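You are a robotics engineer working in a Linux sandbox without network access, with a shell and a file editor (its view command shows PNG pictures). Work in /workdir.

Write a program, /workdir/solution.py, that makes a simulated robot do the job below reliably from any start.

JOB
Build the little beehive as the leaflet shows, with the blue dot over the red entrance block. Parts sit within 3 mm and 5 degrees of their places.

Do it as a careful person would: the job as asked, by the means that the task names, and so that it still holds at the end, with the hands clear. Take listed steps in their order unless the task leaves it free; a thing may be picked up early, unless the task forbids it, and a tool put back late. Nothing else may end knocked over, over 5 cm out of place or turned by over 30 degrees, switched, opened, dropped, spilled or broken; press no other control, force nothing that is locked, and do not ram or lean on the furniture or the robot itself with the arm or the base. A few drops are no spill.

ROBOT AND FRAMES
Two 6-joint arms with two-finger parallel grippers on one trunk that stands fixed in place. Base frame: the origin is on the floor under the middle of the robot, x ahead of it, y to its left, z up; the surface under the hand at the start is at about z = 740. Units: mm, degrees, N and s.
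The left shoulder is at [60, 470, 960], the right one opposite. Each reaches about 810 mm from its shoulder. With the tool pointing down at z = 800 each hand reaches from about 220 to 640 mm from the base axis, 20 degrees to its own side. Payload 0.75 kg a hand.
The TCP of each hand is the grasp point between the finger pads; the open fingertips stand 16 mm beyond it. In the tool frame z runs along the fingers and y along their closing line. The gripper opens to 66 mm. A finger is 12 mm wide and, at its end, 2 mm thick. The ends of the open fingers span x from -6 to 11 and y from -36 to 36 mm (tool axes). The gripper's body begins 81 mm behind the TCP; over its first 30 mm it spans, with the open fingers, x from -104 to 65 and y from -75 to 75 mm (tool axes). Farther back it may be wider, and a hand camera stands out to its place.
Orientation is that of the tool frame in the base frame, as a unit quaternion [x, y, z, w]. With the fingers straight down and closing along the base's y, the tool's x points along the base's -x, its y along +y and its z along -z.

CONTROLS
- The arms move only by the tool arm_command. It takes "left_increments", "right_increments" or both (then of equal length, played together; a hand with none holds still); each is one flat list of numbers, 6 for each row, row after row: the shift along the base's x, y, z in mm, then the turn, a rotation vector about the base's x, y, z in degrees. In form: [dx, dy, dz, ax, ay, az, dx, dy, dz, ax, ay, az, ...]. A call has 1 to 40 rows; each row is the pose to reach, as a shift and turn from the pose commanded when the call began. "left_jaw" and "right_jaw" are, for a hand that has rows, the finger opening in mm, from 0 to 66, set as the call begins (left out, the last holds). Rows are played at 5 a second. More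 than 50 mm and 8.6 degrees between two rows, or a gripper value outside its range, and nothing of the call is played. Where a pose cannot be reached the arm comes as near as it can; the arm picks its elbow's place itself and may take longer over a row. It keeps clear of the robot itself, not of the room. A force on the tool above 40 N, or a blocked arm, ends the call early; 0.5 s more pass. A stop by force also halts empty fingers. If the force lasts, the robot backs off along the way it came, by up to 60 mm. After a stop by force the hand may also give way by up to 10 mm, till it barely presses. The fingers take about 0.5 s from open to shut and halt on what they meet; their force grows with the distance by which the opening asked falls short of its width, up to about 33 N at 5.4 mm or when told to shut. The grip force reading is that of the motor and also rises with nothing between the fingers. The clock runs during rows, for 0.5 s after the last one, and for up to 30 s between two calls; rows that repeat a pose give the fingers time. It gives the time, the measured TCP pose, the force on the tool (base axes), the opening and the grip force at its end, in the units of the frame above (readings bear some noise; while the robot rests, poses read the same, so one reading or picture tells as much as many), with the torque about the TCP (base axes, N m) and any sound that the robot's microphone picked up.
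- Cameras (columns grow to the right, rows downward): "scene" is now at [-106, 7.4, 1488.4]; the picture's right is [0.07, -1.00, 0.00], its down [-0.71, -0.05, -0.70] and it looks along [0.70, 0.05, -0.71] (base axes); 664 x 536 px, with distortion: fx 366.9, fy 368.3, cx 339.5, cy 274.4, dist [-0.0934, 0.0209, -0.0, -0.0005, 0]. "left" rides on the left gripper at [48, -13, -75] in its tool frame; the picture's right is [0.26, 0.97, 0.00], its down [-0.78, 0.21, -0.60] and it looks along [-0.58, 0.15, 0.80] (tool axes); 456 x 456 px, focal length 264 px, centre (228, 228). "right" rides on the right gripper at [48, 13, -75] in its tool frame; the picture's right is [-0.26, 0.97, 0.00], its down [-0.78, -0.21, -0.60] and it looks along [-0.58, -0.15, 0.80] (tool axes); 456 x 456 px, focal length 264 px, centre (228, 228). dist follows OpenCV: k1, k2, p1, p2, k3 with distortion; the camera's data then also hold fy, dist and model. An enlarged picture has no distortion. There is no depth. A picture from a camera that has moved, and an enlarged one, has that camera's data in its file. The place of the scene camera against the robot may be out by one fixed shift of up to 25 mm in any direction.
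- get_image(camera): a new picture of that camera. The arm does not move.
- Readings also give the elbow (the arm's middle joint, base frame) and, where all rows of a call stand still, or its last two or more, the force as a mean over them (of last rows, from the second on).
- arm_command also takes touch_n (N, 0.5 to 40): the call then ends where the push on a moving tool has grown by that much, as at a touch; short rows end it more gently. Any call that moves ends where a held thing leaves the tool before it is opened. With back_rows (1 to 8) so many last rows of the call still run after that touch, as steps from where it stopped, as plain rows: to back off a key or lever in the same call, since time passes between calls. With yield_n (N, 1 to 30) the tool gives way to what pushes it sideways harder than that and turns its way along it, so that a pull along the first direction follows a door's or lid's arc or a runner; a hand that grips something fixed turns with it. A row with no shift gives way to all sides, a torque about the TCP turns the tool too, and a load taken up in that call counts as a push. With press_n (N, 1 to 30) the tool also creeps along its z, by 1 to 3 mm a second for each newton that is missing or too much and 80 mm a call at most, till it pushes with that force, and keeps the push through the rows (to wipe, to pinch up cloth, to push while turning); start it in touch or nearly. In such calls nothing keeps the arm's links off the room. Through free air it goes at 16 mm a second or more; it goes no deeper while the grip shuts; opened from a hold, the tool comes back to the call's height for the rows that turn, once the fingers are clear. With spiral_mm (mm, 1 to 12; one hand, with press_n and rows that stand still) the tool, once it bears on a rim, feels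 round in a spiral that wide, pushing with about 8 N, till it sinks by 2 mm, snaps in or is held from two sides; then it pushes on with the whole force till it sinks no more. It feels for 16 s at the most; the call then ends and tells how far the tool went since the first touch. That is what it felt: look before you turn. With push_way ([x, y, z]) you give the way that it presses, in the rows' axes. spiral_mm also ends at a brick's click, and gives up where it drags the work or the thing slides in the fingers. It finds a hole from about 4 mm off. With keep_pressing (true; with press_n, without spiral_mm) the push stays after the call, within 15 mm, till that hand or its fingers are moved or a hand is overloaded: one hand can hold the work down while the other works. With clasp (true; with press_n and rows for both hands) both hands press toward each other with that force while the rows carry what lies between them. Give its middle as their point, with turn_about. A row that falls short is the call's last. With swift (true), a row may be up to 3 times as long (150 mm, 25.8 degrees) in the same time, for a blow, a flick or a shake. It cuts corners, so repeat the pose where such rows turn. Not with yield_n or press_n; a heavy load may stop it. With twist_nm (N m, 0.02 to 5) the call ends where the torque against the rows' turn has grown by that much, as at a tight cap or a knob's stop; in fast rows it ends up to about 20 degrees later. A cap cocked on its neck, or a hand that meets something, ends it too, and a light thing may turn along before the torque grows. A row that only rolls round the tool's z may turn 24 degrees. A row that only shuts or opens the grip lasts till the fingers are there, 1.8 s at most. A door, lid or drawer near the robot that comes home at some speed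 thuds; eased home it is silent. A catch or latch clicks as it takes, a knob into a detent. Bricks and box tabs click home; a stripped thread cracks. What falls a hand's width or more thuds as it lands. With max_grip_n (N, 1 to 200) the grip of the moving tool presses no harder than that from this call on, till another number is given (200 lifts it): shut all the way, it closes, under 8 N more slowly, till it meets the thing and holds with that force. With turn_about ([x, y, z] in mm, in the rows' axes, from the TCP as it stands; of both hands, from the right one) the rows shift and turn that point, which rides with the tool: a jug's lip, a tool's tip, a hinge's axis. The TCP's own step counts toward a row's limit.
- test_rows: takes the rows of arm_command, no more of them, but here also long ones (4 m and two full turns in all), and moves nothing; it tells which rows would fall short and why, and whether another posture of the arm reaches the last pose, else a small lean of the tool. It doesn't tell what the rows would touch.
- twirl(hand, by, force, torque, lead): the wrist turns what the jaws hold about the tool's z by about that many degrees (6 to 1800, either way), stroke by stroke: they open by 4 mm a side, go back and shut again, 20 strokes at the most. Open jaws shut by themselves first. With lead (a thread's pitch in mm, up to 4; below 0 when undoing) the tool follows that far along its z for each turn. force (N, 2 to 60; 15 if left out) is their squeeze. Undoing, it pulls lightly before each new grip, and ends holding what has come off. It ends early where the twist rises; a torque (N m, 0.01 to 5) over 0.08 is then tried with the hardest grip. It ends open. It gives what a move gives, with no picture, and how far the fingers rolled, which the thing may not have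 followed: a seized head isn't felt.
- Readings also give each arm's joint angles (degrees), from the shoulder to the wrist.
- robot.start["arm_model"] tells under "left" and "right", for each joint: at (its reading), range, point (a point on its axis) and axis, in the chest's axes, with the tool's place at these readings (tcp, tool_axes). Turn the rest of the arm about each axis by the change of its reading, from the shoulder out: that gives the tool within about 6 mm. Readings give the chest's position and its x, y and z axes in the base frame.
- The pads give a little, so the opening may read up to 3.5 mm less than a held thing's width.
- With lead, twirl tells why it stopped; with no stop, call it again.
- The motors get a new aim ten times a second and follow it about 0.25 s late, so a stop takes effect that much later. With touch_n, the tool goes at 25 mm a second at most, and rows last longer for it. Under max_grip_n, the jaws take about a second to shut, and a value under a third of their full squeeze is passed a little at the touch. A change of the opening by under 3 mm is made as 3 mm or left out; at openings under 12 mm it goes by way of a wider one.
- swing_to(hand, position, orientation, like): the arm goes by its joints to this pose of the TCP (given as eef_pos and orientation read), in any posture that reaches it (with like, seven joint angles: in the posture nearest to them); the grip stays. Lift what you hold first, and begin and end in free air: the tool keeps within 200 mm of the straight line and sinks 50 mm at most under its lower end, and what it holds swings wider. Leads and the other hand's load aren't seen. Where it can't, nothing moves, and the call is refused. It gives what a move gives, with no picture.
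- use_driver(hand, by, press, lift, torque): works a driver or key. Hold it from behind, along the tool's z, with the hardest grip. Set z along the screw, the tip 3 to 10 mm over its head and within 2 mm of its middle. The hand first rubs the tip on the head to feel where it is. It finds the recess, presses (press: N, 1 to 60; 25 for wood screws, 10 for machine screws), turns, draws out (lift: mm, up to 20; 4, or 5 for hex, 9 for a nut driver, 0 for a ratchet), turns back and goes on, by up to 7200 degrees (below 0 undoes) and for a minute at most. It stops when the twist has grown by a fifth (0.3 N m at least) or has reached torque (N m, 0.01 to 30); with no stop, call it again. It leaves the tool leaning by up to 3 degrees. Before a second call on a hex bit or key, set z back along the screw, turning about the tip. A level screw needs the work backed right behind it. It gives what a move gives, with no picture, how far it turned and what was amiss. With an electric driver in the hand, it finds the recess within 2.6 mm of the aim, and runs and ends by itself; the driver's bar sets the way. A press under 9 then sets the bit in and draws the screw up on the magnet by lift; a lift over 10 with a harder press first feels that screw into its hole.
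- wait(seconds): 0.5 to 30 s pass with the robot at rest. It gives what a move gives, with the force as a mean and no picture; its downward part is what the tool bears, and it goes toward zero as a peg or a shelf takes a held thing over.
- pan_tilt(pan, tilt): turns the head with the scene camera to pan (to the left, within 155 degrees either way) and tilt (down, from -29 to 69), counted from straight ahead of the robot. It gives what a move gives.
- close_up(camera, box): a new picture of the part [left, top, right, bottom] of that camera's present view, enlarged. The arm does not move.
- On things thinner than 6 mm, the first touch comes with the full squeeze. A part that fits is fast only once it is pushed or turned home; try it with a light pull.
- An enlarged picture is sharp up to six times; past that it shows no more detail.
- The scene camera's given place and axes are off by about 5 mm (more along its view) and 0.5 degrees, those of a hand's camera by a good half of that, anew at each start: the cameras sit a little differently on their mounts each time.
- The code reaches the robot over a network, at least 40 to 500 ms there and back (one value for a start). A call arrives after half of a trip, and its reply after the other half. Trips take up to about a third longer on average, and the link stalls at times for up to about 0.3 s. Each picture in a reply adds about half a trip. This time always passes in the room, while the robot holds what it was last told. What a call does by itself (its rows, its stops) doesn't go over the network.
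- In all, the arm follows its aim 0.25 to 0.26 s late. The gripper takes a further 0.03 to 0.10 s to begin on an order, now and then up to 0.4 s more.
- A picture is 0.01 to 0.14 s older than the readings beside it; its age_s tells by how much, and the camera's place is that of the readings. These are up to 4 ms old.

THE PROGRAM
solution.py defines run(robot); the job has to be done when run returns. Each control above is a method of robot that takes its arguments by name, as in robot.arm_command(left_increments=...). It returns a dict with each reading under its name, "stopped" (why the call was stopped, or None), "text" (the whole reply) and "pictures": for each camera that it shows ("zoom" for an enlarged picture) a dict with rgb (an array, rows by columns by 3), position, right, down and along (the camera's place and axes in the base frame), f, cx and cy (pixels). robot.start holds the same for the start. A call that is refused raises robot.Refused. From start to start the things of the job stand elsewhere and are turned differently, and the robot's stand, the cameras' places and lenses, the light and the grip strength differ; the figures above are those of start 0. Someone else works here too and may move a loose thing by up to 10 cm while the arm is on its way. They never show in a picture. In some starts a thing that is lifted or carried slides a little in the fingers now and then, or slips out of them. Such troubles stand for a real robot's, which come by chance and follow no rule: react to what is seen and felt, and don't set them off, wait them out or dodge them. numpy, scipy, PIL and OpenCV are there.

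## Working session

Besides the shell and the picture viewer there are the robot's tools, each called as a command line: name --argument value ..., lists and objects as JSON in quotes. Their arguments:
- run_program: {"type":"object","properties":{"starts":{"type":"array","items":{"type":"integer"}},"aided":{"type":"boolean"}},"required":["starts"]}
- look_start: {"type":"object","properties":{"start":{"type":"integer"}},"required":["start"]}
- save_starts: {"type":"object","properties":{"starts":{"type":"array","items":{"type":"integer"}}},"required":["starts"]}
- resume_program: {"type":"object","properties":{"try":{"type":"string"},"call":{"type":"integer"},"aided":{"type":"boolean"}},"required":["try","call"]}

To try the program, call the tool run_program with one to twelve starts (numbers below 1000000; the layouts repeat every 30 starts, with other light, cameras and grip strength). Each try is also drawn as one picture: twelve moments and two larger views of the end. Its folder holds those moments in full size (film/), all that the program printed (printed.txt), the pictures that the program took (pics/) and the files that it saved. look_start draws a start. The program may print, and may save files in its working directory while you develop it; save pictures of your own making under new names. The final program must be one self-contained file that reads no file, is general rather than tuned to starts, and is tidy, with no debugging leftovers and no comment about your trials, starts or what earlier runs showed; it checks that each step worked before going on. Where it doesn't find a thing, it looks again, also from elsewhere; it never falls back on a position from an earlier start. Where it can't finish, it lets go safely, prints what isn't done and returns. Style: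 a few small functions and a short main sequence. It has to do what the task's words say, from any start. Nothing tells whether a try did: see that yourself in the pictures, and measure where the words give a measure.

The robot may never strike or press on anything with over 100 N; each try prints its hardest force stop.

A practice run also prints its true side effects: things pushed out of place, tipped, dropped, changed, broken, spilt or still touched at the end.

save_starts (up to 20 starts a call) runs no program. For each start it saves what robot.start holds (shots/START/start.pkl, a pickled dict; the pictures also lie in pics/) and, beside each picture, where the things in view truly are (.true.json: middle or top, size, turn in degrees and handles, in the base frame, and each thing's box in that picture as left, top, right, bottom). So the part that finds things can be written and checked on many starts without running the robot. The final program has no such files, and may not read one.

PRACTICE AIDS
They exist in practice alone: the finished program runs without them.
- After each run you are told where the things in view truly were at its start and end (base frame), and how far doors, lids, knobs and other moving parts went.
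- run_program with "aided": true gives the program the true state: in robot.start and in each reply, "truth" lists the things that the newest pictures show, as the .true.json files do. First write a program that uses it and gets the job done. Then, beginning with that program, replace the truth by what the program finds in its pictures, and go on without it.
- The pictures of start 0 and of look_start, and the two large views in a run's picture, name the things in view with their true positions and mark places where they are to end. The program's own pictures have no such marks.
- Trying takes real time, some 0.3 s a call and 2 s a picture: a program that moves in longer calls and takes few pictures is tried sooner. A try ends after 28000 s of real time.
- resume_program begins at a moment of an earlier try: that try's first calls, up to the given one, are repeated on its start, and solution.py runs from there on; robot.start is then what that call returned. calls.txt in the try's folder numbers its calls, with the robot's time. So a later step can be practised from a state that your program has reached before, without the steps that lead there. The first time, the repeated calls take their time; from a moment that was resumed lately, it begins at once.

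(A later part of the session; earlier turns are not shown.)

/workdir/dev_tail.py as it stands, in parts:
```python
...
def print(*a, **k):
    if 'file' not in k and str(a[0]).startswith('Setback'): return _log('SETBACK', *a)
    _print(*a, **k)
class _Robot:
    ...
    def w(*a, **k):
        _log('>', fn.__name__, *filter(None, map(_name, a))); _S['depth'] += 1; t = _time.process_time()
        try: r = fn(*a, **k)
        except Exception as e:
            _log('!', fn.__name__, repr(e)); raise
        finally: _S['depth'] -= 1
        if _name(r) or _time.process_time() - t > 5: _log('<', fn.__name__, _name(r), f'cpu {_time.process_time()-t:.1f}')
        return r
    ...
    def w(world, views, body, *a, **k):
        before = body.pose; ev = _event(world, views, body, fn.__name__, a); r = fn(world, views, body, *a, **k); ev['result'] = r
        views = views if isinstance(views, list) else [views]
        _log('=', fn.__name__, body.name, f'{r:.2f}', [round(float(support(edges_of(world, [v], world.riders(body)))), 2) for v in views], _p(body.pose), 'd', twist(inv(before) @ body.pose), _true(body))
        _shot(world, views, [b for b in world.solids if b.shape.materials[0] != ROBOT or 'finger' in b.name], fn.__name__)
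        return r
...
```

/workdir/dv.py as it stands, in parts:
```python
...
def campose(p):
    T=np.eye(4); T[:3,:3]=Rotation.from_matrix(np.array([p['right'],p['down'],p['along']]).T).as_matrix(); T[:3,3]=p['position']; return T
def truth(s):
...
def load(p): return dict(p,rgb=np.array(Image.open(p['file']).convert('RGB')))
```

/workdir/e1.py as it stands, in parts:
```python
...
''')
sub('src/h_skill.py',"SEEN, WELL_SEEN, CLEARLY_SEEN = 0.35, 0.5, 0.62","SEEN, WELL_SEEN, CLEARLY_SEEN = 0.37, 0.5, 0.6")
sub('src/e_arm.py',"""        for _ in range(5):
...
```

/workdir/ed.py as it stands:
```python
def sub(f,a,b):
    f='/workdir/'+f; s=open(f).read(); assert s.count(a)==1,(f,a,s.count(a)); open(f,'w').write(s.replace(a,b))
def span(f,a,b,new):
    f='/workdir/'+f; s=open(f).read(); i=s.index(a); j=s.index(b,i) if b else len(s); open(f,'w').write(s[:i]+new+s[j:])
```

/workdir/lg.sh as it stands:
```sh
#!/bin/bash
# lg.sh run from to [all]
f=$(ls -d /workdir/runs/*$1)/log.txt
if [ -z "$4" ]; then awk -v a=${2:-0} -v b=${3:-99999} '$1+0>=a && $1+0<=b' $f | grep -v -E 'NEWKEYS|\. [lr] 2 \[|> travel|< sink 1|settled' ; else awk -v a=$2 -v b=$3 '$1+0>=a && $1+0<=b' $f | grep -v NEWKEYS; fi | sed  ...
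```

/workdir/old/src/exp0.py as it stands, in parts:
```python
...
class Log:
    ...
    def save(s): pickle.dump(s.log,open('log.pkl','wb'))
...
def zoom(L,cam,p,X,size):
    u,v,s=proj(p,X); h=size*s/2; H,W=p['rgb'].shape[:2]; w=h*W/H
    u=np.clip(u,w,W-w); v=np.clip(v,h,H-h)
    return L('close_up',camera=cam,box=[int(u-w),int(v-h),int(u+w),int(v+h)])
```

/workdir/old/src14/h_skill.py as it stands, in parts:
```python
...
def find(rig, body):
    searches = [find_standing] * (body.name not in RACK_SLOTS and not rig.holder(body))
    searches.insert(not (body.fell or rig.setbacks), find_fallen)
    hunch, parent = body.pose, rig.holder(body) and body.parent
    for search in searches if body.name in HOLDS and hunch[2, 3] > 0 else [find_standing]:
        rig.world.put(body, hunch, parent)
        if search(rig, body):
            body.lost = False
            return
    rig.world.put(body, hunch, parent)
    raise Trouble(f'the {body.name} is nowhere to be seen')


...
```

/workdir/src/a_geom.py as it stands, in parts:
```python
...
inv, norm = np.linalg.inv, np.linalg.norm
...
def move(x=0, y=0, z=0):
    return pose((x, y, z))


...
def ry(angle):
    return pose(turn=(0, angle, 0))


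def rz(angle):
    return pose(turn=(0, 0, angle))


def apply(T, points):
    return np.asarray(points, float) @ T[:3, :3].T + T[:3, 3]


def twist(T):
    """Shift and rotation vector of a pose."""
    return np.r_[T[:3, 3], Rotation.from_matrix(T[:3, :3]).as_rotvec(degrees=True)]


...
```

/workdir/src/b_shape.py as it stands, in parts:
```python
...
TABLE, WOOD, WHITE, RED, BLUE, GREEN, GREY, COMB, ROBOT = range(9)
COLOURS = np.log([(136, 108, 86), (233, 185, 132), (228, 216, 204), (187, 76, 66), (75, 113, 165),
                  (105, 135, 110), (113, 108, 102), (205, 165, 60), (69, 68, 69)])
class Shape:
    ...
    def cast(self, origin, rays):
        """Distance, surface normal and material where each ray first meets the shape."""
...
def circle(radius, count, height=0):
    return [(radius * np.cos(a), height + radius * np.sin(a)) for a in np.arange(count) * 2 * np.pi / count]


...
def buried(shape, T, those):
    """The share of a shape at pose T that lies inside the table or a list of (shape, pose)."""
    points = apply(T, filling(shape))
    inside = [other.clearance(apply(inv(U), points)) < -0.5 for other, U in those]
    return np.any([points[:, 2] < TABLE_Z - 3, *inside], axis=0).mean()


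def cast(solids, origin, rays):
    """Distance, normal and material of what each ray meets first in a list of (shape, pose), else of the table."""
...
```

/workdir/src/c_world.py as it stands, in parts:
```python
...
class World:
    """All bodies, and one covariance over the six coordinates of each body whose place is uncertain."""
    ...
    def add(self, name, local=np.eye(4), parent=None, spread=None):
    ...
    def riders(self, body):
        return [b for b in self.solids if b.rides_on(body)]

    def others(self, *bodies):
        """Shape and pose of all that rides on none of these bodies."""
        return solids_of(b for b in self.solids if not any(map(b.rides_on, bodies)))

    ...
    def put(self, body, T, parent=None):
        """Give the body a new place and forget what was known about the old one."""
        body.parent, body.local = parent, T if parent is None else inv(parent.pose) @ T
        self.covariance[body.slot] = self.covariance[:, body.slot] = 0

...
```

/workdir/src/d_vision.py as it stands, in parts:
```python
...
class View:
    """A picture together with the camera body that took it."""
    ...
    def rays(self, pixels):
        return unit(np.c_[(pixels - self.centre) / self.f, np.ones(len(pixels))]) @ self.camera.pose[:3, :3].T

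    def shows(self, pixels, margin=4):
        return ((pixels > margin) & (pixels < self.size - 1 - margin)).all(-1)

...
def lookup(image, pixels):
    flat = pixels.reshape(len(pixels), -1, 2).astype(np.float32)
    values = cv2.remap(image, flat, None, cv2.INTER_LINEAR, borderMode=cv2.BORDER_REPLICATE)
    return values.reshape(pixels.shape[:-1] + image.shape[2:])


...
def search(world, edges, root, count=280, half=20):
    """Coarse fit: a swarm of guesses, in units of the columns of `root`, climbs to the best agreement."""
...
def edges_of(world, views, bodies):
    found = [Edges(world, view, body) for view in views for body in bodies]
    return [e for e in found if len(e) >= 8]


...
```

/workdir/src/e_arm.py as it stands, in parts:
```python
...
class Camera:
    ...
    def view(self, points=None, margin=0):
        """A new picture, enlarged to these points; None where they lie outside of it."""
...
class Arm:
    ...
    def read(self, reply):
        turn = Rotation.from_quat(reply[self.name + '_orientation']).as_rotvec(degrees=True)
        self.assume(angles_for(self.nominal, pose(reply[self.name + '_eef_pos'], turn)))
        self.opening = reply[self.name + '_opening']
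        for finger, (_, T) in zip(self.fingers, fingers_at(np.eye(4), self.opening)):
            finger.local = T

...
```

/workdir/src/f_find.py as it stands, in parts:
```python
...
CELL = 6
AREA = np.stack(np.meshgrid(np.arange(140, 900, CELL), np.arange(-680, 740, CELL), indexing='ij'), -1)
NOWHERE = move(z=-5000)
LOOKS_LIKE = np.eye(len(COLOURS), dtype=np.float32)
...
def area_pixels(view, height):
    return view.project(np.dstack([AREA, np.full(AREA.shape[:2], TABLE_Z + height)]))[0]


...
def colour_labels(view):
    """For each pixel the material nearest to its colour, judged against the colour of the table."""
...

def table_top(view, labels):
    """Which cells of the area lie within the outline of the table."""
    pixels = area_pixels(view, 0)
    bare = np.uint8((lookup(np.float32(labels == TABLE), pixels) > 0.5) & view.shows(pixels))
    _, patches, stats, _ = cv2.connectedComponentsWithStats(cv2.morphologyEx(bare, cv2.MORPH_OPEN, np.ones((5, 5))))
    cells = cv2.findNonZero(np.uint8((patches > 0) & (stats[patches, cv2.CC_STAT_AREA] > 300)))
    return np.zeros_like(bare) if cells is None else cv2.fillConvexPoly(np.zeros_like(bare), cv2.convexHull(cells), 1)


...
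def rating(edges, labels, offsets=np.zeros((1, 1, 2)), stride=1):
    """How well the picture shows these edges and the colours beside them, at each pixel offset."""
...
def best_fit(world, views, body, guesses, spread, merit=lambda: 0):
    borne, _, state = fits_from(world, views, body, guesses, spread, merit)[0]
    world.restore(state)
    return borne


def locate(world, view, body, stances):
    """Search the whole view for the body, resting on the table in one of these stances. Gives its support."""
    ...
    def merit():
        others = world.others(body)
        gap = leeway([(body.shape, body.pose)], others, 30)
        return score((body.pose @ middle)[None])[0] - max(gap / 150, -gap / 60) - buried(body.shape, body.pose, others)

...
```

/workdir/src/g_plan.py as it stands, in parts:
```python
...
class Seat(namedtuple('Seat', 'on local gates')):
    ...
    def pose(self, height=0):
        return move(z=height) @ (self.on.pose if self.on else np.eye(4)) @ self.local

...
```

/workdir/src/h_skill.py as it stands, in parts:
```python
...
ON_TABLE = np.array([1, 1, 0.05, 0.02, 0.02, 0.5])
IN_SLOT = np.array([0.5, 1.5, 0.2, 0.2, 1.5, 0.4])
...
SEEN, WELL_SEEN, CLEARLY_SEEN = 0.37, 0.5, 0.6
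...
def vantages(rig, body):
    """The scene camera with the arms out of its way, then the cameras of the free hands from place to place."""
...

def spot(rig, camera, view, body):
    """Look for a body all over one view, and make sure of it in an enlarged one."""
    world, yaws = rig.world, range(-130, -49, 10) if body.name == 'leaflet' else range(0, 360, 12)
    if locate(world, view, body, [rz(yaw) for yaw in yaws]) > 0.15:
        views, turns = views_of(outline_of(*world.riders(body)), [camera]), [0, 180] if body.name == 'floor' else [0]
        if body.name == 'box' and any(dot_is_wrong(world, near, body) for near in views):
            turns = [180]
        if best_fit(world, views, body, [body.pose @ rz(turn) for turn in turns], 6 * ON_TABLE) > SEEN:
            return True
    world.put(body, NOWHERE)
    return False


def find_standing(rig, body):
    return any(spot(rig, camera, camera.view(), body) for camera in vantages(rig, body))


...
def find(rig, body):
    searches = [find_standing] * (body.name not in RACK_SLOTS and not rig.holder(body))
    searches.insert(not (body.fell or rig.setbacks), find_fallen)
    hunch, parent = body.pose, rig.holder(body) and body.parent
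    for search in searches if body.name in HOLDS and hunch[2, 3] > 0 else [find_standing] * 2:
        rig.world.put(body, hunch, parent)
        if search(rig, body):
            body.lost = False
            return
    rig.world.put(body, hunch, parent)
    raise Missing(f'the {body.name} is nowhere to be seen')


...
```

```bash
cd /workdir; sed -n 54,200p src/f_find.py; cat tfind.py | cut -c1-220
```

```text
def likely_spots(world, view, labels, body, count=5):
    """Places where a patch of the body's colour and size shows that no other body accounts for."""
    likeness = LOOKS_LIKE[[b.shape.materials[0] for b in world.riders(body)]].max(0)
    pixels = area_pixels(view, body.shape.middle[2])
    mask = lookup(likeness[labels], pixels) * view.shows(pixels) * table_top(view, labels)
    mask[mask > 0] *= cast(world.others(), view.camera.pose[:3, 3], view.rays(pixels[mask > 0]))[2] == TABLE
    size = body.shape.radius / CELL
    heat = cv2.GaussianBlur(mask, (0, 0), 0.4 * size) - 0.7 * cv2.GaussianBlur(mask, (0, 0), 0.8 * size)
    least = max(0.02, 0.3 * heat.max())
    for _ in range(count):
        if heat.max() > least:
            spot = AREA[np.unravel_index(heat.argmax(), heat.shape)]
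            heat[norm(AREA - spot, axis=2) < 0.8 * body.shape.radius] = 0
            yield spot


def rating(edges, labels, offsets=np.zeros((1, 1, 2)), stride=1):
    """How well the picture shows these edges and the colours beside them, at each pixel offset."""
    count = sum(map(len, edges))
    every, scores = slice(None, None, 1 + count * offsets.size // 300000), [np.zeros((1, *offsets.shape[:2]))]
    for e in edges:
        scores.append(agreement(e, every, offsets, stride))
        for side, material in zip((-4, 4), e.beside):
            where = (e.pixels() + side * e.across)[every, None, None] + offsets + 0.5
            u, v = np.moveaxis(np.clip(where, 0, e.view.size - 1).astype(int), -1, 0)
            scores[-1] += 0.25 * LOOKS_LIKE[material[every, None, None], labels[v, u]]
    return np.vstack(scores).mean(0) * count / (count + 25)


def slide(world, view, labels, body, T, half=14):
    """Slide the body over the table from pose T to where it agrees best with the view."""
    world.put(body, T)
    (pixel,), (depth,) = view.project([body.middle])
    stride = np.clip(np.round(0.6 * body.shape.radius * view.f / depth / half), 1, 9)
    grid = stride * np.stack(np.meshgrid(*[np.arange(-half, half + 1)] * 2), -1)
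    scores = rating(edges_of(world, [view], world.riders(body)), labels, grid, stride)
    ray, eye = view.rays(pixel + grid.reshape(-1, 2)[[scores.argmax()]])[0], view.camera.pose[:3, 3]
    return scores.max(), move(*eye + ray * (body.middle - eye)[2] / min(ray[2], -0.1) - body.middle) @ T


def fits_from(world, views, body, guesses, spread, merit):
    """Fit the body from each guess. Gives support, pose and state of each fit, those with most support and merit first."""
    start, results = world.state(), []
    for T in guesses:
        world.put(body, T, body.parent)
        world.loosen(body, spread)
        borne = fit(world, views, world.riders(body))
        results.append((borne + merit(), borne, body.pose, world.state()))
        world.restore(start)
    return [result[1:] for result in sorted(results, key=lambda result: -result[0])] + [(0, body.pose, start)]


def best_fit(world, views, body, guesses, spread, merit=lambda: 0):
    borne, _, state = fits_from(world, views, body, guesses, spread, merit)[0]
    world.restore(state)
    return borne


def locate(world, view, body, stances):
    """Search the whole view for the body, resting on the table in one of these stances. Gives its support."""
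    world.put(body, NOWHERE)
    labels = colour_labels(view)
    guesses = [move(*spot, TABLE_Z) @ stance for spot in likely_spots(world, view, labels, body) for stance in stances]
    for kept in (16, 6):
        slid = sorted((slide(world, view, labels, body, T) for T in guesses), key=lambda guess: -guess[0])
        guesses = [T for _, T in slid[:kept]]
    return best_fit(world, [view], body, guesses, (8, 8, 0.1, 0, 0, 5),
                    lambda: 2 * rating(edges_of(world, [view], world.riders(body)), labels).item())


# ---------------------------------------------------------------- finding a part that lies any way up

@cache
def silhouettes(shape):
    """Many directions, and from each the points and materials of a shape that an even bundle of rays meets."""
    grid = shape.radius * np.stack(np.meshgrid(*[np.linspace(-1, 1, 20)] * 2), -1).reshape(-1, 2)
    turns, points, materials = random_turns(600)[:, :3, :3], [], []
    for R in turns:
        eye = 700 * R[:, 2]
        rays = unit(grid @ R[:, :2].T - eye)
        distance, _, material = shape.cast(shape.middle + eye, rays)
        met = distance.argsort()[:170]
        points.append(eye + rays[met] * np.minimum(distance[met, None], 1000))
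        materials.append(material[met])
    return turns[:, :, 2], np.float32(points), np.array(materials)


def explainer(world, view, body):
    """A function that tells for many poses of the body's middle how much of the view's colours only the body explains."""
    (columns, rows), eye = view.size // 4, view.camera.pose[:3, 3]
    grid = 4 * np.stack(np.meshgrid(range(columns), range(rows)), -1).reshape(-1, 2)
    depth, _, expected = cast(world.others(body), eye, view.rays(grid))
    labels, (ways, points, materials) = colour_labels(view)[grid[:, 1], grid[:, 0]], silhouettes(body.shape)
    beyond = (expected == TABLE) & ~within(world.table, eye + depth[:, None] * view.rays(grid))
    gains = (LOOKS_LIKE ** 2)[:, labels] - np.where(beyond, 1, IN_ODD_LIGHT[expected, labels])
    gains[TABLE], distance = 0, norm(body.middle - eye)

    def explained(poses):
        T = np.float32(inv(view.camera.pose) @ poses)
        side = (np.einsum('nji,nj->ni', T[:, :3, :3], T[:, :3, 3]) @ ways.T).argmin(1)
        p = points[side] @ T[:, :3, :3].transpose(0, 2, 1) + T[:, None, :3, 3]
        pixels = view.centre + view.f * p[..., :2] / np.maximum(p[..., 2:], 1)
        shown = view.shows(pixels)
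        cells = shown * ((pixels / 4 + 0.5).astype(int) @ (1, columns))
        gaps = shown * (depth[cells] - norm(p, axis=2))
        afloat = np.clip(np.where(shown, gaps, gaps.max(1, keepdims=True)).min(1) - 15, 0, 500) / 150
        size = np.minimum(distance / norm(T[:, :3, 3], axis=1), 1.4) ** 2 / 100
        return size * (gains[materials[side], cells] * (gaps > 0)).sum(1) - afloat
    return explained


def tumble(score, centre, spread, count=500):
    """Poses about a centre, turned any way, climb to a high score. Gives the best of those that differ."""
    swarm, values, found = random_turns(count), np.full(count, -np.inf), []
    swarm[:, :3, 3] = RNG.normal(centre, spread, (count, 3))
    for step in np.geomspace(40, 2, 45):
        nudges = random_turns(10 * count, step)
        nudges[:, :3, 3] = RNG.normal(0, 0.6 * step, (len(nudges), 3))
        tries = np.repeat(swarm, 10, axis=0) @ nudges
        scores = score(tries) - 0.01 * (norm(tries[:, :3, 3] - centre, axis=1) / spread) ** 2
        best = scores.reshape(-1, 10).argmax(1) + 10 * np.arange(count)
        better = scores[best] > values
        swarm[better], values[better] = tries[best[better]], scores[best[better]]
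    for T in swarm[np.argsort(-values)]:
        if len(found) < 30 and all(apart(T, U, 25, 25) > 1 for U in found):
            found.append(T)
    return found


def locate_fallen(world, views, body, spread, hunches):
    """Search these views for the body about its believed place, and at these poses. Gives its support."""
    def score(poses):
        return sum((explained(poses) / len(views) for explained in explainers), np.zeros(len(poses)))

    def merit():
        others = world.others(body)
        gap = leeway([(body.shape, body.pose)], others, 30)
        return score((body.pose @ middle)[None])[0] - max(gap / 150, -gap / 60) - buried(body.shape, body.pose, others)

    explainers, middle = [explainer(world, view, body) for view in views], move(*body.shape.middle)
    guesses = [T @ inv(middle) for T in tumble(score, body.middle, spread)]
    best = [T for _, T, _ in fits_from(world, views, body, hunches + guesses, np.full(6, 9), merit)[:8]]
    turned = [best[0] @ middle @ pose(turn=turn) @ inv(middle) for turn in Rotation.create_group('O').as_rotvec(degrees=True)]
    return best_fit(world, views, body, hunches + best + turned, np.full(6, 5), merit)


exec(open('dv.py').read())
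for s in range(int(sys.argv[1]),30,2):
    st=pickle.load(open(f'shots/{s}/start.pkl','rb')); p=undist(st['pictures']['scene'])
    w=World(); cam=w.add('cam',campose(p),None,(10,10,14,.6,.6,.6)); w.add('trunk'); rb=type('R',(),dict(start=st)); A=[Arm(rb,w,n) for n in ('left','right')]
    B={n:w.add(n,NOWHERE,None,np.zeros(6)) for n in 'roof feeder leaflet box rack floor board block'.split()}
    w.add('screen',move(100,0,12)@ry(3),B['rack'],(.5,1,.1,0,2,.5))
    for x in range(-100,61,40): w.add('frame',move(x,0,12),B['rack'],(.5,1,.1,0,.5,.5))
    v=View(p,cam); t=time.time(); TR=dict(truth(s)); out=[]
    for n,b in B.items():
        sup=locate(w,v,b,[np.eye(4)]); e=gap(TR[n],b.pose) if n in TR else (-1,-1)
        out.append(f"{n} {sup:.2f} {e[0]:.0f}/{e[1]:.0f}{' ***' if e[0]>40 or 10<e[1]<170 else ''}")
    print(s,round(time.time()-t),' | '.join(out),flush=True)
```

```bash
cd /workdir; cat src/d_vision.py; ./lg.sh 029_start175 5 14 all | cut -c1-200
```

```text
# ---------------------------------------------------------------- fitting models to pictures

class View:
    """A picture together with the camera body that took it."""

    def __init__(self, picture, camera):
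        self.rgb, self.camera, self.f = picture['rgb'], camera, picture['f']
        self.centre = np.array([picture['cx'], picture['cy']]) - 0.5
        self.size = np.array(self.rgb.shape[1::-1])
        self.smooth = cv2.GaussianBlur(self.rgb.astype(np.float32) + 20, (0, 0), 0.7)
        self.gradients = {}

    def project(self, points):
        p = apply(inv(self.camera.pose), points)
        depth = np.maximum(p[..., 2], 1)
        return self.centre + self.f * p[..., :2] / depth[..., None], depth

    def rays(self, pixels):
        return unit(np.c_[(pixels - self.centre) / self.f, np.ones(len(pixels))]) @ self.camera.pose[:3, :3].T

    def shows(self, pixels, margin=4):
        return ((pixels > margin) & (pixels < self.size - 1 - margin)).all(-1)

    def gradient(self, scale):
        """Steps of colour to the right and downward at this scale, and their squared size in all and in hue."""
        if scale not in self.gradients:
            image = cv2.GaussianBlur(np.log(self.rgb.astype(np.float32) + 20), (0, 0), scale)
            gx, gy = (cv2.Sobel(image, -1, k, 1 - k, scale=0.3 * scale) for k in (1, 0))
            ones = np.ones(3, np.float32)
            whole, grey = (gx ** 2 + gy ** 2) @ ones, ((gx @ ones) ** 2 + (gy @ ones) ** 2) / 3
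            self.gradients = {scale: (gx, gy, whole, whole - 0.97 * grey)}
        return self.gradients[scale]


def lookup(image, pixels):
    flat = pixels.reshape(len(pixels), -1, 2).astype(np.float32)
    values = cv2.remap(image, flat, None, cv2.INTER_LINEAR, borderMode=cv2.BORDER_REPLICATE)
    return values.reshape(pixels.shape[:-1] + image.shape[2:])


class Edges:
    """Points on those edges of a body that a view should show, with the change of colour across them."""

    def __init__(self, world, view, body):
        self.view, self.body = view, body
        T, eye, shape = body.pose, view.camera.pose[:3, 3], body.shape
        step = np.clip(7 * norm(body.middle - eye) / view.f, 1.5, 8)
        local, edge = shape.outline(step)
        pixels, depth = view.project(apply(T, local))
        facing = np.einsum('nsk,nk->ns', shape.sides[edge], unit(apply(inv(T), eye) - local))
        crease = np.einsum('nk,nk->n', shape.sides[edge, 0], shape.sides[edge, 1]) < 0.8
        keep = view.shows(pixels) & (depth > 20) & (facing.max(1) > 0) & (crease | (facing.min(1) < 0))
        local, edge, pixels, depth = local[keep], edge[keep], pixels[keep], depth[keep]
        ahead = local + 0.1 * unit(shape.edges[edge, 1] - shape.edges[edge, 0])
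        along = view.project(apply(T, ahead))[0] - pixels
        across = unit(along) @ [[0, 1], [-1, 0]]
        offsets = np.array([0, -1.5, 1.5, -4, 4])[:, None, None]
        rays = view.rays((pixels + offsets * across).reshape(-1, 2))
        distance, normal, material = (a.reshape(5, len(local), *a.shape[1:]) for a in cast(world.others(), eye, rays))
        reach = norm(apply(T, local) - eye, axis=1)
        hidden = distance[0] < reach - 0.7
        if shape.materials[0] != ROBOT:
            hidden |= ((material == ROBOT) & (distance < reach - 4)).any(0)
        flat = (material[1] == material[2]) & ((normal[1] * normal[2]).sum(1) > 0.95)
        keep = ~hidden & ~flat & (norm(along, axis=1) > 0.03 * view.f / depth)
        change = COLOURS[material[2]] - COLOURS[material[1]]
        lit = np.where(change.mean(1) > 0, normal[2, :, 2], normal[1, :, 2]) > 0.6
        sure = lit & (np.abs(change.mean(1)) > 0.4)
        hue = change - change.mean(1, keepdims=True)
        tinted = norm(hue, axis=1) > 0.36 + 0.1 * np.abs(change.mean(1))
        change = np.where(tinted[:, None], hue, change * sure[:, None])
        self.local, self.edge, self.across = local[keep], edge[keep], across[keep]
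        self.change = unit(change[keep]).astype(np.float32)
        self.plain, self.tinted = ~(sure | tinted)[keep], tinted[keep]
        self.faint, self.beside = (material[1] == material[2])[keep], material[3:, keep]
        self.scale, self.weak = view.f / depth[keep], np.select([self.faint, self.tinted], [0.05, 0.12], 0.2)

    def __len__(self):
        return len(self.local)

    def pixels(self):
        return self.view.project(apply(self.body.pose, self.local))[0]

    def slopes(self, world, root):
        """How the pixels move with each column of `root`, a motion of the uncertain coordinates."""
        camera, points = self.view.camera.pose, apply(self.body.pose, self.local)
        p = apply(inv(camera), points)
        shifting = (np.eye(2, 3) - (p[:, :2] / p[:, 2:])[..., None] * [0, 0, 1]) @ camera[:3, :3].T
        shifting *= self.view.f / p[:, 2, None, None]
        turning = np.radians(np.cross(points[:, None], shifting))
        return np.dstack([shifting, turning]) @ ((world.motion(self.body) - world.motion(self.view.camera)) @ root)

    def strength(self, steps, index=slice(None)):
        """How well steps of colour (point, ..., 3) across the edges agree with the expected ones."""
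        spread = (slice(None),) + (None,) * (steps.ndim - 2)
        signed = np.einsum('n...k,nk->n...', steps, self.change[index])
        return np.where(self.plain[index][spread], np.sqrt(np.einsum('...k,...k', steps, steps)), signed)

    def measure(self, reach):
        """Offset of the most likely edge in the picture from each point, and how clear that edge is."""
        offsets = np.arange(-reach - 2, reach + 2.1, 0.5)
        line = self.pixels()[:, None] + offsets[:, None] * self.across[:, None]
        along = (self.across @ [[0, 1], [-1, 0]])[:, None]
        profile = sum(lookup(self.view.smooth, line + k * along) for k in (-2, 0, 2)) / 3
        s = self.strength((profile[:, 4:] - profile[:, :-4]) / profile.mean(1, keepdims=True))
        peak = (s[:, 1:-1] >= s[:, :-2]) & (s[:, 1:-1] > s[:, 2:])
        clear = np.maximum(s[:, 1:-1], 0) ** 2
        clear = peak * clear / (clear + self.weak[:, None] ** 2)
        best = (clear * np.exp(-0.7 * (offsets[3:-3] / reach) ** 2)).argmax(1)
        row = np.arange(len(best))
        a, b, c = s[row, best], s[row, best + 1], s[row, best + 2]
        fine = np.clip((c - a) / (2 * (2 * b - a - c) + 1e-9), -0.5, 0.5)
        return offsets[3:-3][best] + 0.5 * fine, clear[row, best]


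def agreement(e, index, offsets, stride):
    """How well the picture shows each edge point at each pixel offset, from 0 to 1."""
    where = e.pixels()[index, None, None] + offsets
    gx, gy, whole, hue = (lookup(image, where) for image in e.view.gradient(max(1.0, 0.55 * stride)))
    across = e.across[index, None, None].astype(np.float32)
    s = np.maximum(e.strength(gx * across[..., :1] + gy * across[..., 1:], index), 0)
    share = s ** 2 / (np.where(e.tinted[index, None, None], hue, whole) + (1.25 * e.weak[index, None, None]) ** 2)
    return np.where(e.view.shows(where, 1), share ** 2, 0.1) * np.where(e.plain[index], 0.6, 1)[:, None, None]


def search(world, edges, root, count=280, half=20):
    """Coarse fit: a swarm of guesses, in units of the columns of `root`, climbs to the best agreement."""
    shares = np.sqrt([len(e) for e in edges])
    grid = np.stack(np.meshgrid(*[np.arange(-half, half + 1)] * 2), -1)
    maps, slopes, weights = [], [], []
    for e, share in zip(edges, shares / shares.sum()):
        index = RNG.permutation(len(e))[:int(share * count) + 1]
        J = e.slopes(world, root)[index]
        stride = np.clip(np.round(2.8 * np.median(norm(J, axis=2).max(1)) / half), 1, 9)
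        maps.append(agreement(e, index, grid * stride, stride))
        slopes.append(J / stride)
        weights.append(np.full(len(index), share / len(index)))
    maps, J, weights = np.vstack(maps).astype(np.float32), np.vstack(slopes), np.hstack(weights)
    squares, ways = np.linalg.eigh(np.einsum('npi,npj->ij', J, J, optimize=True) / len(J))
    telling = squares >= min(0.25, squares[-1])
    sizes, ways = np.sqrt(squares[telling]), ways.T[telling]
    J = (J @ ways.T).transpose(1, 2, 0).astype(np.float32)
    size = 2 * half + 1

    def score(guesses, field):
        u, v = (np.clip(guesses.astype(np.float32) @ j + half + 0.5, 0, size - 1).astype(np.int32) for j in J)
        return field[np.arange(len(maps)) * size ** 2 + v * size + u] @ weights - 0.006 * (guesses ** 2).sum(1)

    swarm = np.linspace(0, 1, 3000)[:, None] ** 0.2 * 1.3 * RNG.standard_normal((3000, len(sizes)))
    for width, kept in ((3, 60), (2, 30), (1, 12), (0.5, 4)):
        widened = cv2.dilate(maps.reshape(-1, size), np.ones((3, 3) if width > 1 else (1, 1)))
        field = cv2.GaussianBlur(widened, (0, 0), 0.6 * width).ravel()
        values = score(swarm, field)
        order = np.argsort(-values)[:kept]
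        swarm, values = swarm[order], values[order]
        stride = 1 / np.sqrt(len(sizes) * (sizes / width) ** 2 + 9)
        for _ in range(8):
            tries = swarm[:, None] + RNG.standard_normal((kept, 480 // kept, len(sizes))) * stride
            scores = score(tries.reshape(-1, len(sizes)), field).reshape(kept, -1)
            better = scores.max(1) > values
            swarm[better], values[better] = tries[better, scores.argmax(1)[better]], scores.max(1)[better]
    return swarm[values.argmax()] @ ways


def refine(world, edges, root, away, reach):
    """One robust least-squares step onto the picture's edges, and the stiffness of the result."""
    offset, clear = np.hstack([e.measure(reach) for e in edges])
    J = np.vstack([np.einsum('np,npk->nk', e.across, e.slopes(world, root)) for e in edges])
    noise = np.hstack([np.hypot(0.4, 0.25 * e.scale) for e in edges])
    crowd = np.hstack([1 + np.bincount(e.edge)[e.edge] / 2 for e in edges])
    step = np.zeros(len(away))
    for width in (reach / 2, reach / 4, 0, 0):
        miss = (offset - J @ step) / np.maximum(width, 1.5 * noise)
        weight = clear / (1 + miss ** 2) ** 2 / noise ** 2 / crowd
        stiffness = J.T @ (J * weight[:, None]) + np.eye(len(away))
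        step = np.linalg.solve(stiffness, J.T @ (weight * offset) - away)
    return step, stiffness


def edges_of(world, views, bodies):
    found = [Edges(world, view, body) for view in views for body in bodies]
    return [e for e in found if len(e) >= 8]


def support(edges):
    """The share of the edge points that the pictures bear out: of all, or of those across x or y if that is less."""
    borne, total = np.array([10., 10., 0.]), np.array([10., 10., 3.])
    for e in edges:
        (offset, clear), ends = e.measure(3), e.body.shape.edges[e.edge]
        weights = np.where(e.faint, 0.3, 1) * (np.abs(unit(ends[:, 1] - ends[:, 0])) < (0.7, 0.7, np.inf)).T
        borne += weights @ (clear * np.exp(-0.5 * (offset / np.hypot(0.9, 0.45 * e.scale)) ** 2))
        total += weights.sum(1)
    return min(borne / total * (1.12, 1.12, 1))


def fit(world, views, bodies):
    """Move all that is uncertain so that these bodies match the views. Gives their support."""
    state = world.state()
    variances, ways = np.linalg.eigh(world.covariance)
    root = (ways * np.sqrt(np.abs(variances)))[:, variances > 1e-7]
    away, stiffness = np.zeros(root.shape[1]), np.eye(root.shape[1])
    edges = edges_of(world, views, bodies)
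    for scale in (1, 0.3):
        if edges:
            away += scale * search(world, edges, scale * root)
            world.restore(state, root @ away)
            edges = edges_of(world, views, bodies)
    for reach in (7, 5, 3) if edges else ():
        step, stiffness = refine(world, edges, root, away, reach)
        away += step
        world.restore(state, root @ away)
    world.covariance = root @ inv(stiffness) @ root.T
    return support(edges)


 5 5 > spot scene roof
 5 5 = best_fit roof 0.73 [0.73] [464.9 360.4 740.] [0. 0. 80.5] d [-40.6 -7.8 0. 0. 0. 8.5] TRUE d=[-10.9 -7.4 -0.] yaw 80.0 tilt 0 z [740.0, 816.0]
 6 5 = best_fit roof 0.59 [0.59] [463.9 360.3 740.] [-0.1 -0. 80.3] d [-0.3 1. 0. -0.1 -0. -0.3] TRUE d=[-9.9 -7.3 -0.] yaw 80.0 tilt 0 z [740.0, 816.0]
 6 5 < spot 1.00 cpu 4.2
 6 5 > spot scene feeder
 6 5 = best_fit feeder 0.70 [0.7] [359.1 -358.1 740.] [0. 0. -78.9] d [4.4 -0.7 0. 0. 0. 149.1] TRUE d=[-12.1 -4.9 -0.] yaw -78.0 tilt 0 z [740.0, 854.0]
 7 5 = best_fit feeder 0.83 [0.83] [358.9 -357.6 740.] [-0.1 -0. -77.6] d [-0.5 -0.2 0. -0.1 -0. 1.3] TRUE d=[-12. -5.4 -0.] yaw -78.0 tilt 0 z [740.0, 854.0]
 7 5 < spot 1.00 cpu 3.2
 7 5 > spot scene leaflet
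 7 5 = best_fit leaflet 0.63 [0.63] [759.2 16.3 740.] [0. 0. -94.1] d [15.2 30.6 0. 0. 0. 15.9] 
 8 5 = best_fit leaflet 0.51 [0.51] [759.8 16.3 740.] [0. -0. -94.] d [-0. 0.6 -0. 0. -0. 0.1] 
 8 5 < spot 1.00 cpu 2.1
 8 5 > spot scene box
 8 5 = best_fit box 0.39 [0.41] [749. 123.6 740.] [0. 0. 98.6] d [763.4 78.2 0. 0. 0. 38.6] TRUE d=[-74.2 274.4 -0.] yaw -98.0 tilt 0 z [740.0, 850.0]
 9 5 = best_fit box 0.40 [0.4] [752.6 122.8 740.] [0. -0. 99.1] d [-1.4 -3.4 0. 0. -0. 0.5] TRUE d=[-77.8 275.2 -0.] yaw -98.0 tilt 0 z [740.0, 850.0]
 9 5 < spot 1.00 cpu 6.1
 9 5 > spot scene rack
 9 5 = best_fit rack 0.70 [0.7] [541.7 -185.8 740.] [0. 0. -97.8] d [-11.6 -17. 0. 0. 0. 22.2] 
 10 5 = best_fit rack 0.73 [0.72] [541.8 -185.6 739.9] [-0. -0. -97.3] d [-0.1 -0. -0.1 -0. -0. 0.5] 
 10 5 < spot 1.00 cpu 12.7
 10 5 > spot scene floor
 10 5 = best_fit floor 0.65 [0.65] [527.2 79.2 740.] [0. 0. -96.7] d [-3. -15.3 0. 0. -0. 167.3] TRUE d=[-10.8 -6.4 -5.9] yaw -97.0 tilt 0 z [740.0, 792.0]
 11 5 = best_fit floor 0.65 [0.65] [526.8 79.3 740.] [-0.1 0.1 -96.7] d [-0. -0.4 -0. -0.1 0.1 0.] TRUE d=[-10.4 -6.5 -5.8] yaw -97.0 tilt 0 z [740.0, 792.0]
 11 5 < spot 1.00 cpu 5.7
 11 5 > spot scene board
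 11 5 = best_fit board 0.84 [0.84] [389.3 -149.6 740.] [0. 0. -96.2] d [-2.4 2.2 0. -0. 0. 11.8] TRUE d=[-10.3 -6.4 -0.] yaw -96.0 tilt 0 z [740.0, 768.0]
 12 5 = best_fit board 0.89 [0.89] [389. -150. 740.] [-0. -0. -96.] d [0.5 -0.2 -0. -0. -0. 0.2] TRUE d=[-10. -6. -0.] yaw -96.0 tilt 0 z [740.0, 768.0]
 12 5 < spot 1.00 cpu 3.3
 12 5 > spot scene block
 12 5 = best_fit block 0.71 [0.7] [372.9 102. 740.] [0. 0. 84.7] d [0.3 -0.5 0. 0. 0. -11.3] TRUE d=[-9.9 -6. 0.2] yaw -96.0 tilt 0 z [740.0, 755.0]
 13 5 = best_fit block 0.69 [0.69] [372.9 102.8 740.] [-0. 0. 84.1] d [0.8 0. -0. -0. 0. -0.6] TRUE d=[-9.9 -6.8 0.3] yaw -96.0 tilt 0 z [740.0, 755.0]
 13 5 < spot 1.00 cpu 1.4
 13 5 > calibrate left
 13 5 > travel left
 14 53 . l 33 [111.9 -163. -43.4 32. 16.8 -117.1] at [399.1, 360.1, 1038.2] F [-6.4, 4.3, -3.3] op 66.1 0.0 
```

```bash
cd /workdir; cat > t8.py <<'E'
exec(open('dv.py').read())
import json
from PIL import Image
def first_view(d):
    f=sorted(glob.glob(d+'/pics/*zoom.png'),key=lambda f:int(f.split('/')[-1].split('_')[0]))[0]
    j=json.load(open(f[:-4]+'.json')); return dict(j,rgb=np.array(Image.open(f).convert('RGB')))
if __name__=='__main__':
  tiles=[]
  for d in sys.argv[1:]:
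    p=first_view('runs/'+d); w=World(); v=View(p,w.add('eye',campose(p)))
    L=colour_labels(v); top=table_top(v,L)
    img=p['rgb'].copy(); px=area_pixels(v,0)
    e=(top>0)&(cv2.erode(top,np.ones((3,3)),borderValue=0)==0)
    for u in px[e]: cv2.circle(img,tuple(int(a) for a in u),1,(255,0,255),1)
    tiles.append(np.hstack([img,np.exp(COLOURS).astype(np.uint8)[L]])[130:430])
  Image.fromarray(np.vstack(tiles)).save('pics/a.png')
E
python t8.py 028_start175 027_start166 027_start172; for d in runs/*; do ls $d/pics/*zoom.png 2>/dev/null | head -1; done | sed 's/.*start//; s/\/.*//' | sort -n | uniq | wc -l
```

```text
90
```

View /workdir/pics/a.png

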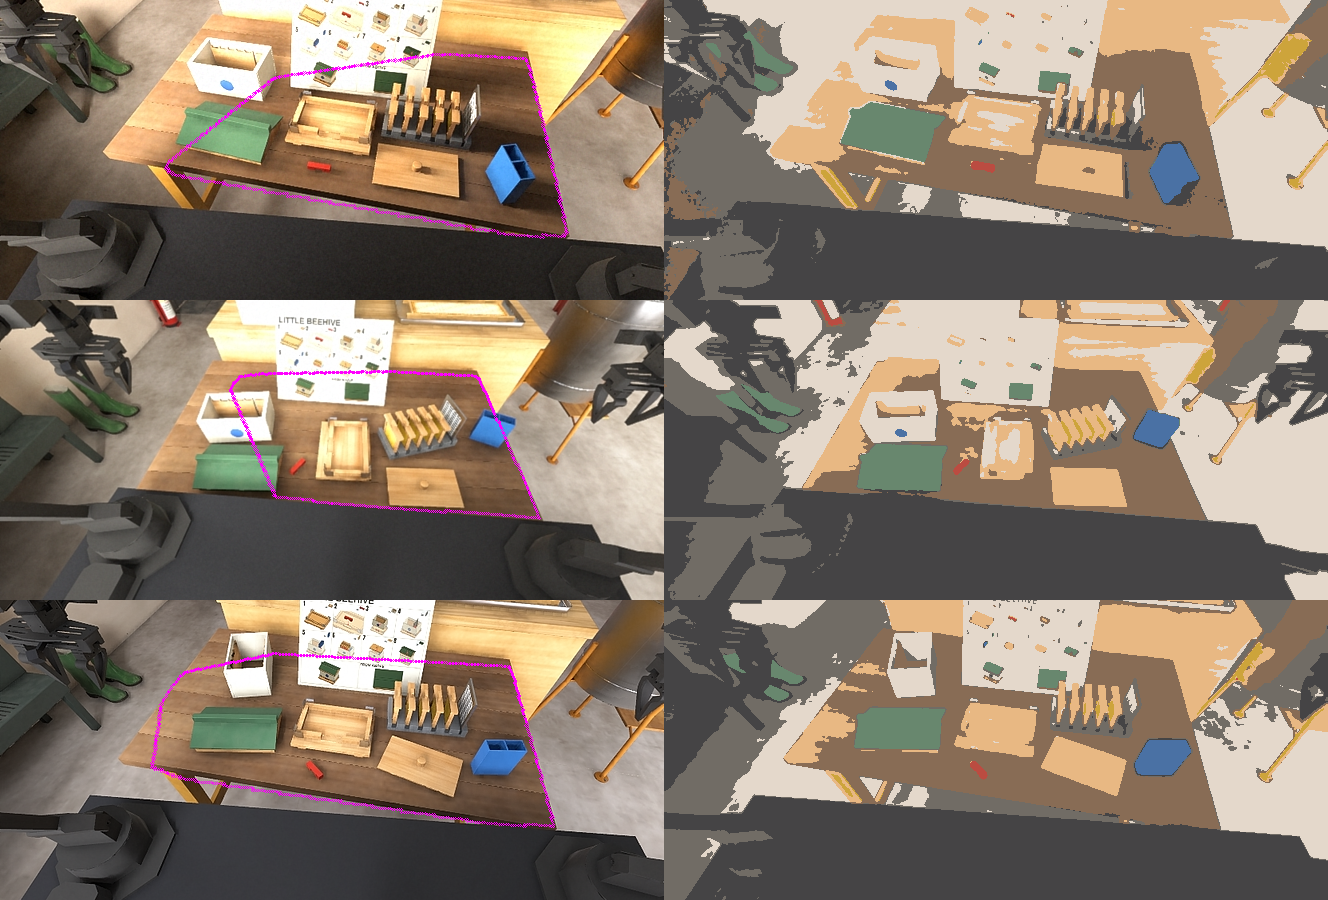

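```bash
cd /workdir; python - <<'E'
import glob,re,collections,numpy as np
D=collections.defaultdict(dict)
for f in sorted(glob.glob('runs/0[12]*/log.txt')):
    L=open(f).read().split('\n'); s=f.split('start')[1].split('/')[0]
    if int(f[5:8])<14: continue
    for i,l in enumerate(L[:60]):
        if '< spot' in l:
            m=re.search(r'best_fit (\w+) ([\d.]+)',L[i-1])
            if m: D[m[1]][s]=float(m[2])
for k,v in D.items(): print(k,len(v),sorted((b,a) for a,b in v.items())[:6],np.median(list(v.values())))
E
cat dv.py | cut -c1-200; grep -n "def truth" -A14 dev.py | cut -c1-200
```

```text
roof 66 [(0.14, '173'), (0.48, '64'), (0.49, '79'), (0.51, '46'), (0.52, '94'), (0.53, '135')] 0.62
feeder 66 [(0.74, '46'), (0.74, '58'), (0.75, '166'), (0.76, '130'), (0.77, '101'), (0.78, '208')] 0.86
leaflet 66 [(0.42, '122'), (0.42, '204'), (0.44, '84'), (0.46, '209'), (0.47, '54'), (0.48, '120')] 0.53
box 66 [(0.4, '175'), (0.77, '173'), (0.78, '132'), (0.78, '207'), (0.79, '146'), (0.79, '202')] 0.81
rack 66 [(0.58, '50'), (0.61, '57'), (0.62, '94'), (0.64, '112'), (0.64, '80'), (0.65, '135')] 0.69
floor 66 [(0.64, '130'), (0.64, '55'), (0.65, '104'), (0.65, '175'), (0.66, '57'), (0.66, '58')] 0.7
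board 66 [(0.72, '57'), (0.74, '207'), (0.81, '46'), (0.81, '79'), (0.82, '106'), (0.83, '132')] 0.865
block 66 [(0.13, '135'), (0.34, '59'), (0.58, '209'), (0.61, '57'), (0.63, '51'), (0.64, '81')] 0.725
import pickle,json,time,sys,os,glob
os.environ['OMP_NUM_THREADS']='1'; os.environ['OPENBLAS_NUM_THREADS']='1'
from PIL import Image
for f in sorted(glob.glob('/workdir/src/?_*.py')): exec(compile(open(f).read(),f,'exec'))
np.set_printoptions(precision=2,suppress=True,linewidth=170)
def campose(p):
    T=np.eye(4); T[:3,:3]=Rotation.from_matrix(np.array([p['right'],p['down'],p['along']]).T).as_matrix(); T[:3,3]=p['position']; return T
def truth(s):
    th={}
    for c in ['scene','left','right']:
        for t in json.load(open(f'/workdir/shots/{s%30}/pics/000_{c}.true.json'))['things']: th[(t['name'],tuple(t['centre']))]=t
    out=[]
    for t in th.values():
        n=t['name'].split()[-1]; sh=SHAPES[n]; T=move(*t['centre'])@rz(t['yaw'])@move(*-sh.middle); T[2,3]=t['foot_top_z'][0]
        if n=='screen': T=T@move(-4.3,0,0)@ry(4)
        out.append((n,T))
    return out
def overlay(view,edges,k=1):
    im=cv2.resize(view.rgb,None,fx=k,fy=k,interpolation=cv2.INTER_CUBIC).copy()
    for e in edges:
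        if e.view is not view: continue
        off,clear=e.measure(3); sup=clear*np.exp(-.5*(off/np.hypot(.9,.45*e.scale))**2)
        for p,a,s in zip((e.pixels()+.5)*k-.5,e.across,sup):
            t=np.array([-a[1],a[0]])*1.5*k
            cv2.line(im,tuple(((p-t)*16).astype(int).tolist()),tuple(((p+t)*16).astype(int).tolist()),(0,255,255) if s>.4 else (255,0,255),1,cv2.LINE_AA,4)
    return im
def sheet(ims,n,out='/workdir/pics/a.png'):
    w=max(i.shape[1] for i in ims);h=max(i.shape[0] for i in ims)
    im=np.zeros((h*((len(ims)+n-1)//n),w*n,3),np.uint8)
    for k,i in enumerate(ims): im[h*(k//n):h*(k//n)+i.shape[0],w*(k%n):w*(k%n)+i.shape[1]]=i
    Image.fromarray(im).save(out)
def undist(p):
    K=np.array([[p['f'],0,p['cx']-.5],[0,p['fy'],p['cy']-.5],[0,0,1]]); N=K.copy(); N[1,1]=p['f']
    return dict(p,rgb=cv2.undistort(p['rgb'],K,np.array(p['dist']),None,N))
def pics_of(run):
    run=glob.glob('/workdir/runs/*'+run)[0]; rec=pickle.load(open(run+'/rec.pkl','rb')); fs=sorted((f for f in glob.glob(run+'/pics/*.png') if '/000_' not in f),key=lambda f:int(os.path.basename(f).sp
    for name,kw,r in rec[1:]:
        if not isinstance(r,dict): continue
        n+=1
        if r.get('pictures') and fs: out[n]=dict(list(r['pictures'].values())[0],file=fs.pop(0),camera=kw['camera'],n=n,truth=r.get('truth'))
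    return out
def load(p): return dict(p,rgb=np.array(Image.open(p['file']).convert('RGB')))
8:def truth(s):
9-    th={}
10-    for c in ['scene','left','right']:
11-        for t in json.load(open(f'/workdir/shots/{s%30}/pics/000_{c}.true.json'))['things']: th[(t['name'],tuple(t['centre']))]=t
12-    return list(th.values())
13-def true_bodies(s,SH):
14-    B=[]
15-    for t in truth(s):
16-        n=t['name'].split()[-1]
17-        if n not in SH: continue
18-        sh=SH[n]; T=move(*t['centre'])@rz(t['yaw'])@move(*(-(sh.low+sh.high)/2)); T[2,3]=t['foot_top_z'][0]
19-        if n=='screen': T=T@ry(4)@move(-4.3,0,0)
20-        B.append(Body(n,sh,T))
21-    return B
22-def overlay(view,edges,k=1,wire=False):
```

```bash
cd /workdir; python - <<'E'
from ed import *
sub('src/f_find.py','''def table_top(view, labels):
    """Which cells of the area lie within the outline of the table."""
    pixels = area_pixels(view, 0)
    bare = np.uint8((lookup(np.float32(labels == TABLE), pixels) > 0.5) & view.shows(pixels))
''','''def table_top(view, labels, colours=TABLE):
    """Which cells of the area lie within the outline of the table."""
    pixels = area_pixels(view, 0)
    bare = np.uint8((lookup(np.float32(np.isin(labels, colours)), pixels) > 0.5) & view.shows(pixels))
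''')
span('src/f_find.py','def likely_spots(','def rating(','''def blobs(mask, radius, count=5):
    """The middles of the most marked patches of about this radius in a mask of the area."""
    heat = cv2.GaussianBlur(mask, (0, 0), 0.4 * radius / CELL) - 0.7 * cv2.GaussianBlur(mask, (0, 0), 0.8 * radius / CELL)
    least = max(0.02, 0.3 * heat.max())
    for _ in range(count):
        if heat.max() > least:
            middle = AREA[np.unravel_index(heat.argmax(), heat.shape)]
            heat[norm(AREA - middle, axis=2) < 0.8 * radius] = 0
            yield middle


def likely_spots(world, view, labels, body):
    """Places on the table where the body's colour shows and no other body accounts for it. Glare makes the table pale."""
    likeness = LOOKS_LIKE[[b.shape.materials[0] for b in world.riders(body)]].max(0)
    pixels, spots = area_pixels(view, body.shape.middle[2]), []
    mask = lookup(likeness[labels], pixels) * view.shows(pixels)
    mask[mask > 0] *= cast(world.others(), view.camera.pose[:3, 3], view.rays(pixels[mask > 0]))[2] == TABLE
    for colours in (TABLE, (TABLE, WOOD)):
        for middle in blobs(mask * table_top(view, labels, colours), body.shape.radius):
            if all(norm(middle - other) > 0.2 * body.shape.radius for other in spots):
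                spots.append(middle)
    return spots


''')
sub('src/f_find.py','''    world.put(body, NOWHERE)
    labels = colour_labels(view)
''','''    def merit():
        rated = rating(edges_of(world, [view], world.riders(body)), labels).item()
        return 2 * rated - buried(body.shape, body.pose, world.others(body))

    world.put(body, NOWHERE)
    labels = colour_labels(view)
''')
sub('src/f_find.py','''(8, 8, 0.1, 0, 0, 5),
                    lambda: 2 * rating(edges_of(world, [view], world.riders(body)), labels).item())''','''(8, 8, 0.1, 0, 0, 5), merit)''')
sub('src/h_skill.py','def spot(rig, camera, view, body):','def spot(rig, camera, view, body, least=SEEN):')
sub('src/h_skill.py','''        if best_fit(world, views, body, [body.pose @ rz(turn) for turn in turns], 6 * ON_TABLE) > SEEN:
            return True
''','''        borne = best_fit(world, views, body, [body.pose @ rz(turn) for turn in turns], 6 * ON_TABLE)
        if borne > least and buried(body.shape, body.pose, world.others(body)) < 0.2:
            return True
''')
sub('src/h_skill.py','''    return any(spot(rig, camera, camera.view(), body) for camera in vantages(rig, body))''',
'''    return any(spot(rig, camera, camera.view(), body, least) for least in (WELL_SEEN, SEEN) for camera in vantages(rig, body))''')
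sub('src/h_skill.py','else [find_standing] * 2:','else [find_standing]:')
E
cat > t10.py <<'E'
import sys; A=sys.argv[1:]; __name__='x'; exec(open('t8.py').read())
runs={}
for d in sorted(glob.glob('runs/0[12]*')):
    if int(d[5:8])>=14 and os.path.exists(d+'/pics/005_scene.png') and glob.glob(d+'/pics/*zoom.png'): runs[int(d.split('start')[1])]=d
for s in (sorted(runs)[int(A[0])::2] if len(A)==1 and int(A[0])<2 else map(int,A)):
    p=first_view(runs[s]); w=World(); cam=w.add('eye',campose(p),None,(11,11,13,.5,.5,.5)); w.add('trunk',move(60,470,960))
    B={n:w.add(n,NOWHERE,None,np.zeros(6)) for n in 'roof feeder leaflet box rack floor board block'.split()}
    w.add('screen',move(100,0,12)@ry(3),B['rack'],IN_SLOT)
    for x in range(-100,61,40): w.add('frame',move(x,0,12),B['rack'],IN_SLOT)
    v=View(p,cam); t=time.time(); TR=dict(truth(s)); out=[]
    for n,b in B.items():
        sup=locate(w,v,b,[rz(y) for y in (range(-130,-49,10) if n=='leaflet' else range(0,360,12))])
        e=norm(apply(TR[n],b.shape.middle)-b.middle) if n in TR else 0; a=abs(twist(inv(TR[n])@b.pose)[5]) if n in TR else 0
        if e>45 or 10<a<170 or sup<.4: out.append(f"{n} {sup:.2f} {e:.0f}/{a:.0f}")
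        if sup<.15: w.put(b,NOWHERE)
    print(s,round(time.time()-t),' | '.join(out),flush=True)
E
(python t10.py 173 166 > o1.txt 2>&1 &); python t10.py 175 135; cat o1.txt
```

```text
175 49 
135 54 block 0.20 0/0
173 51 
```

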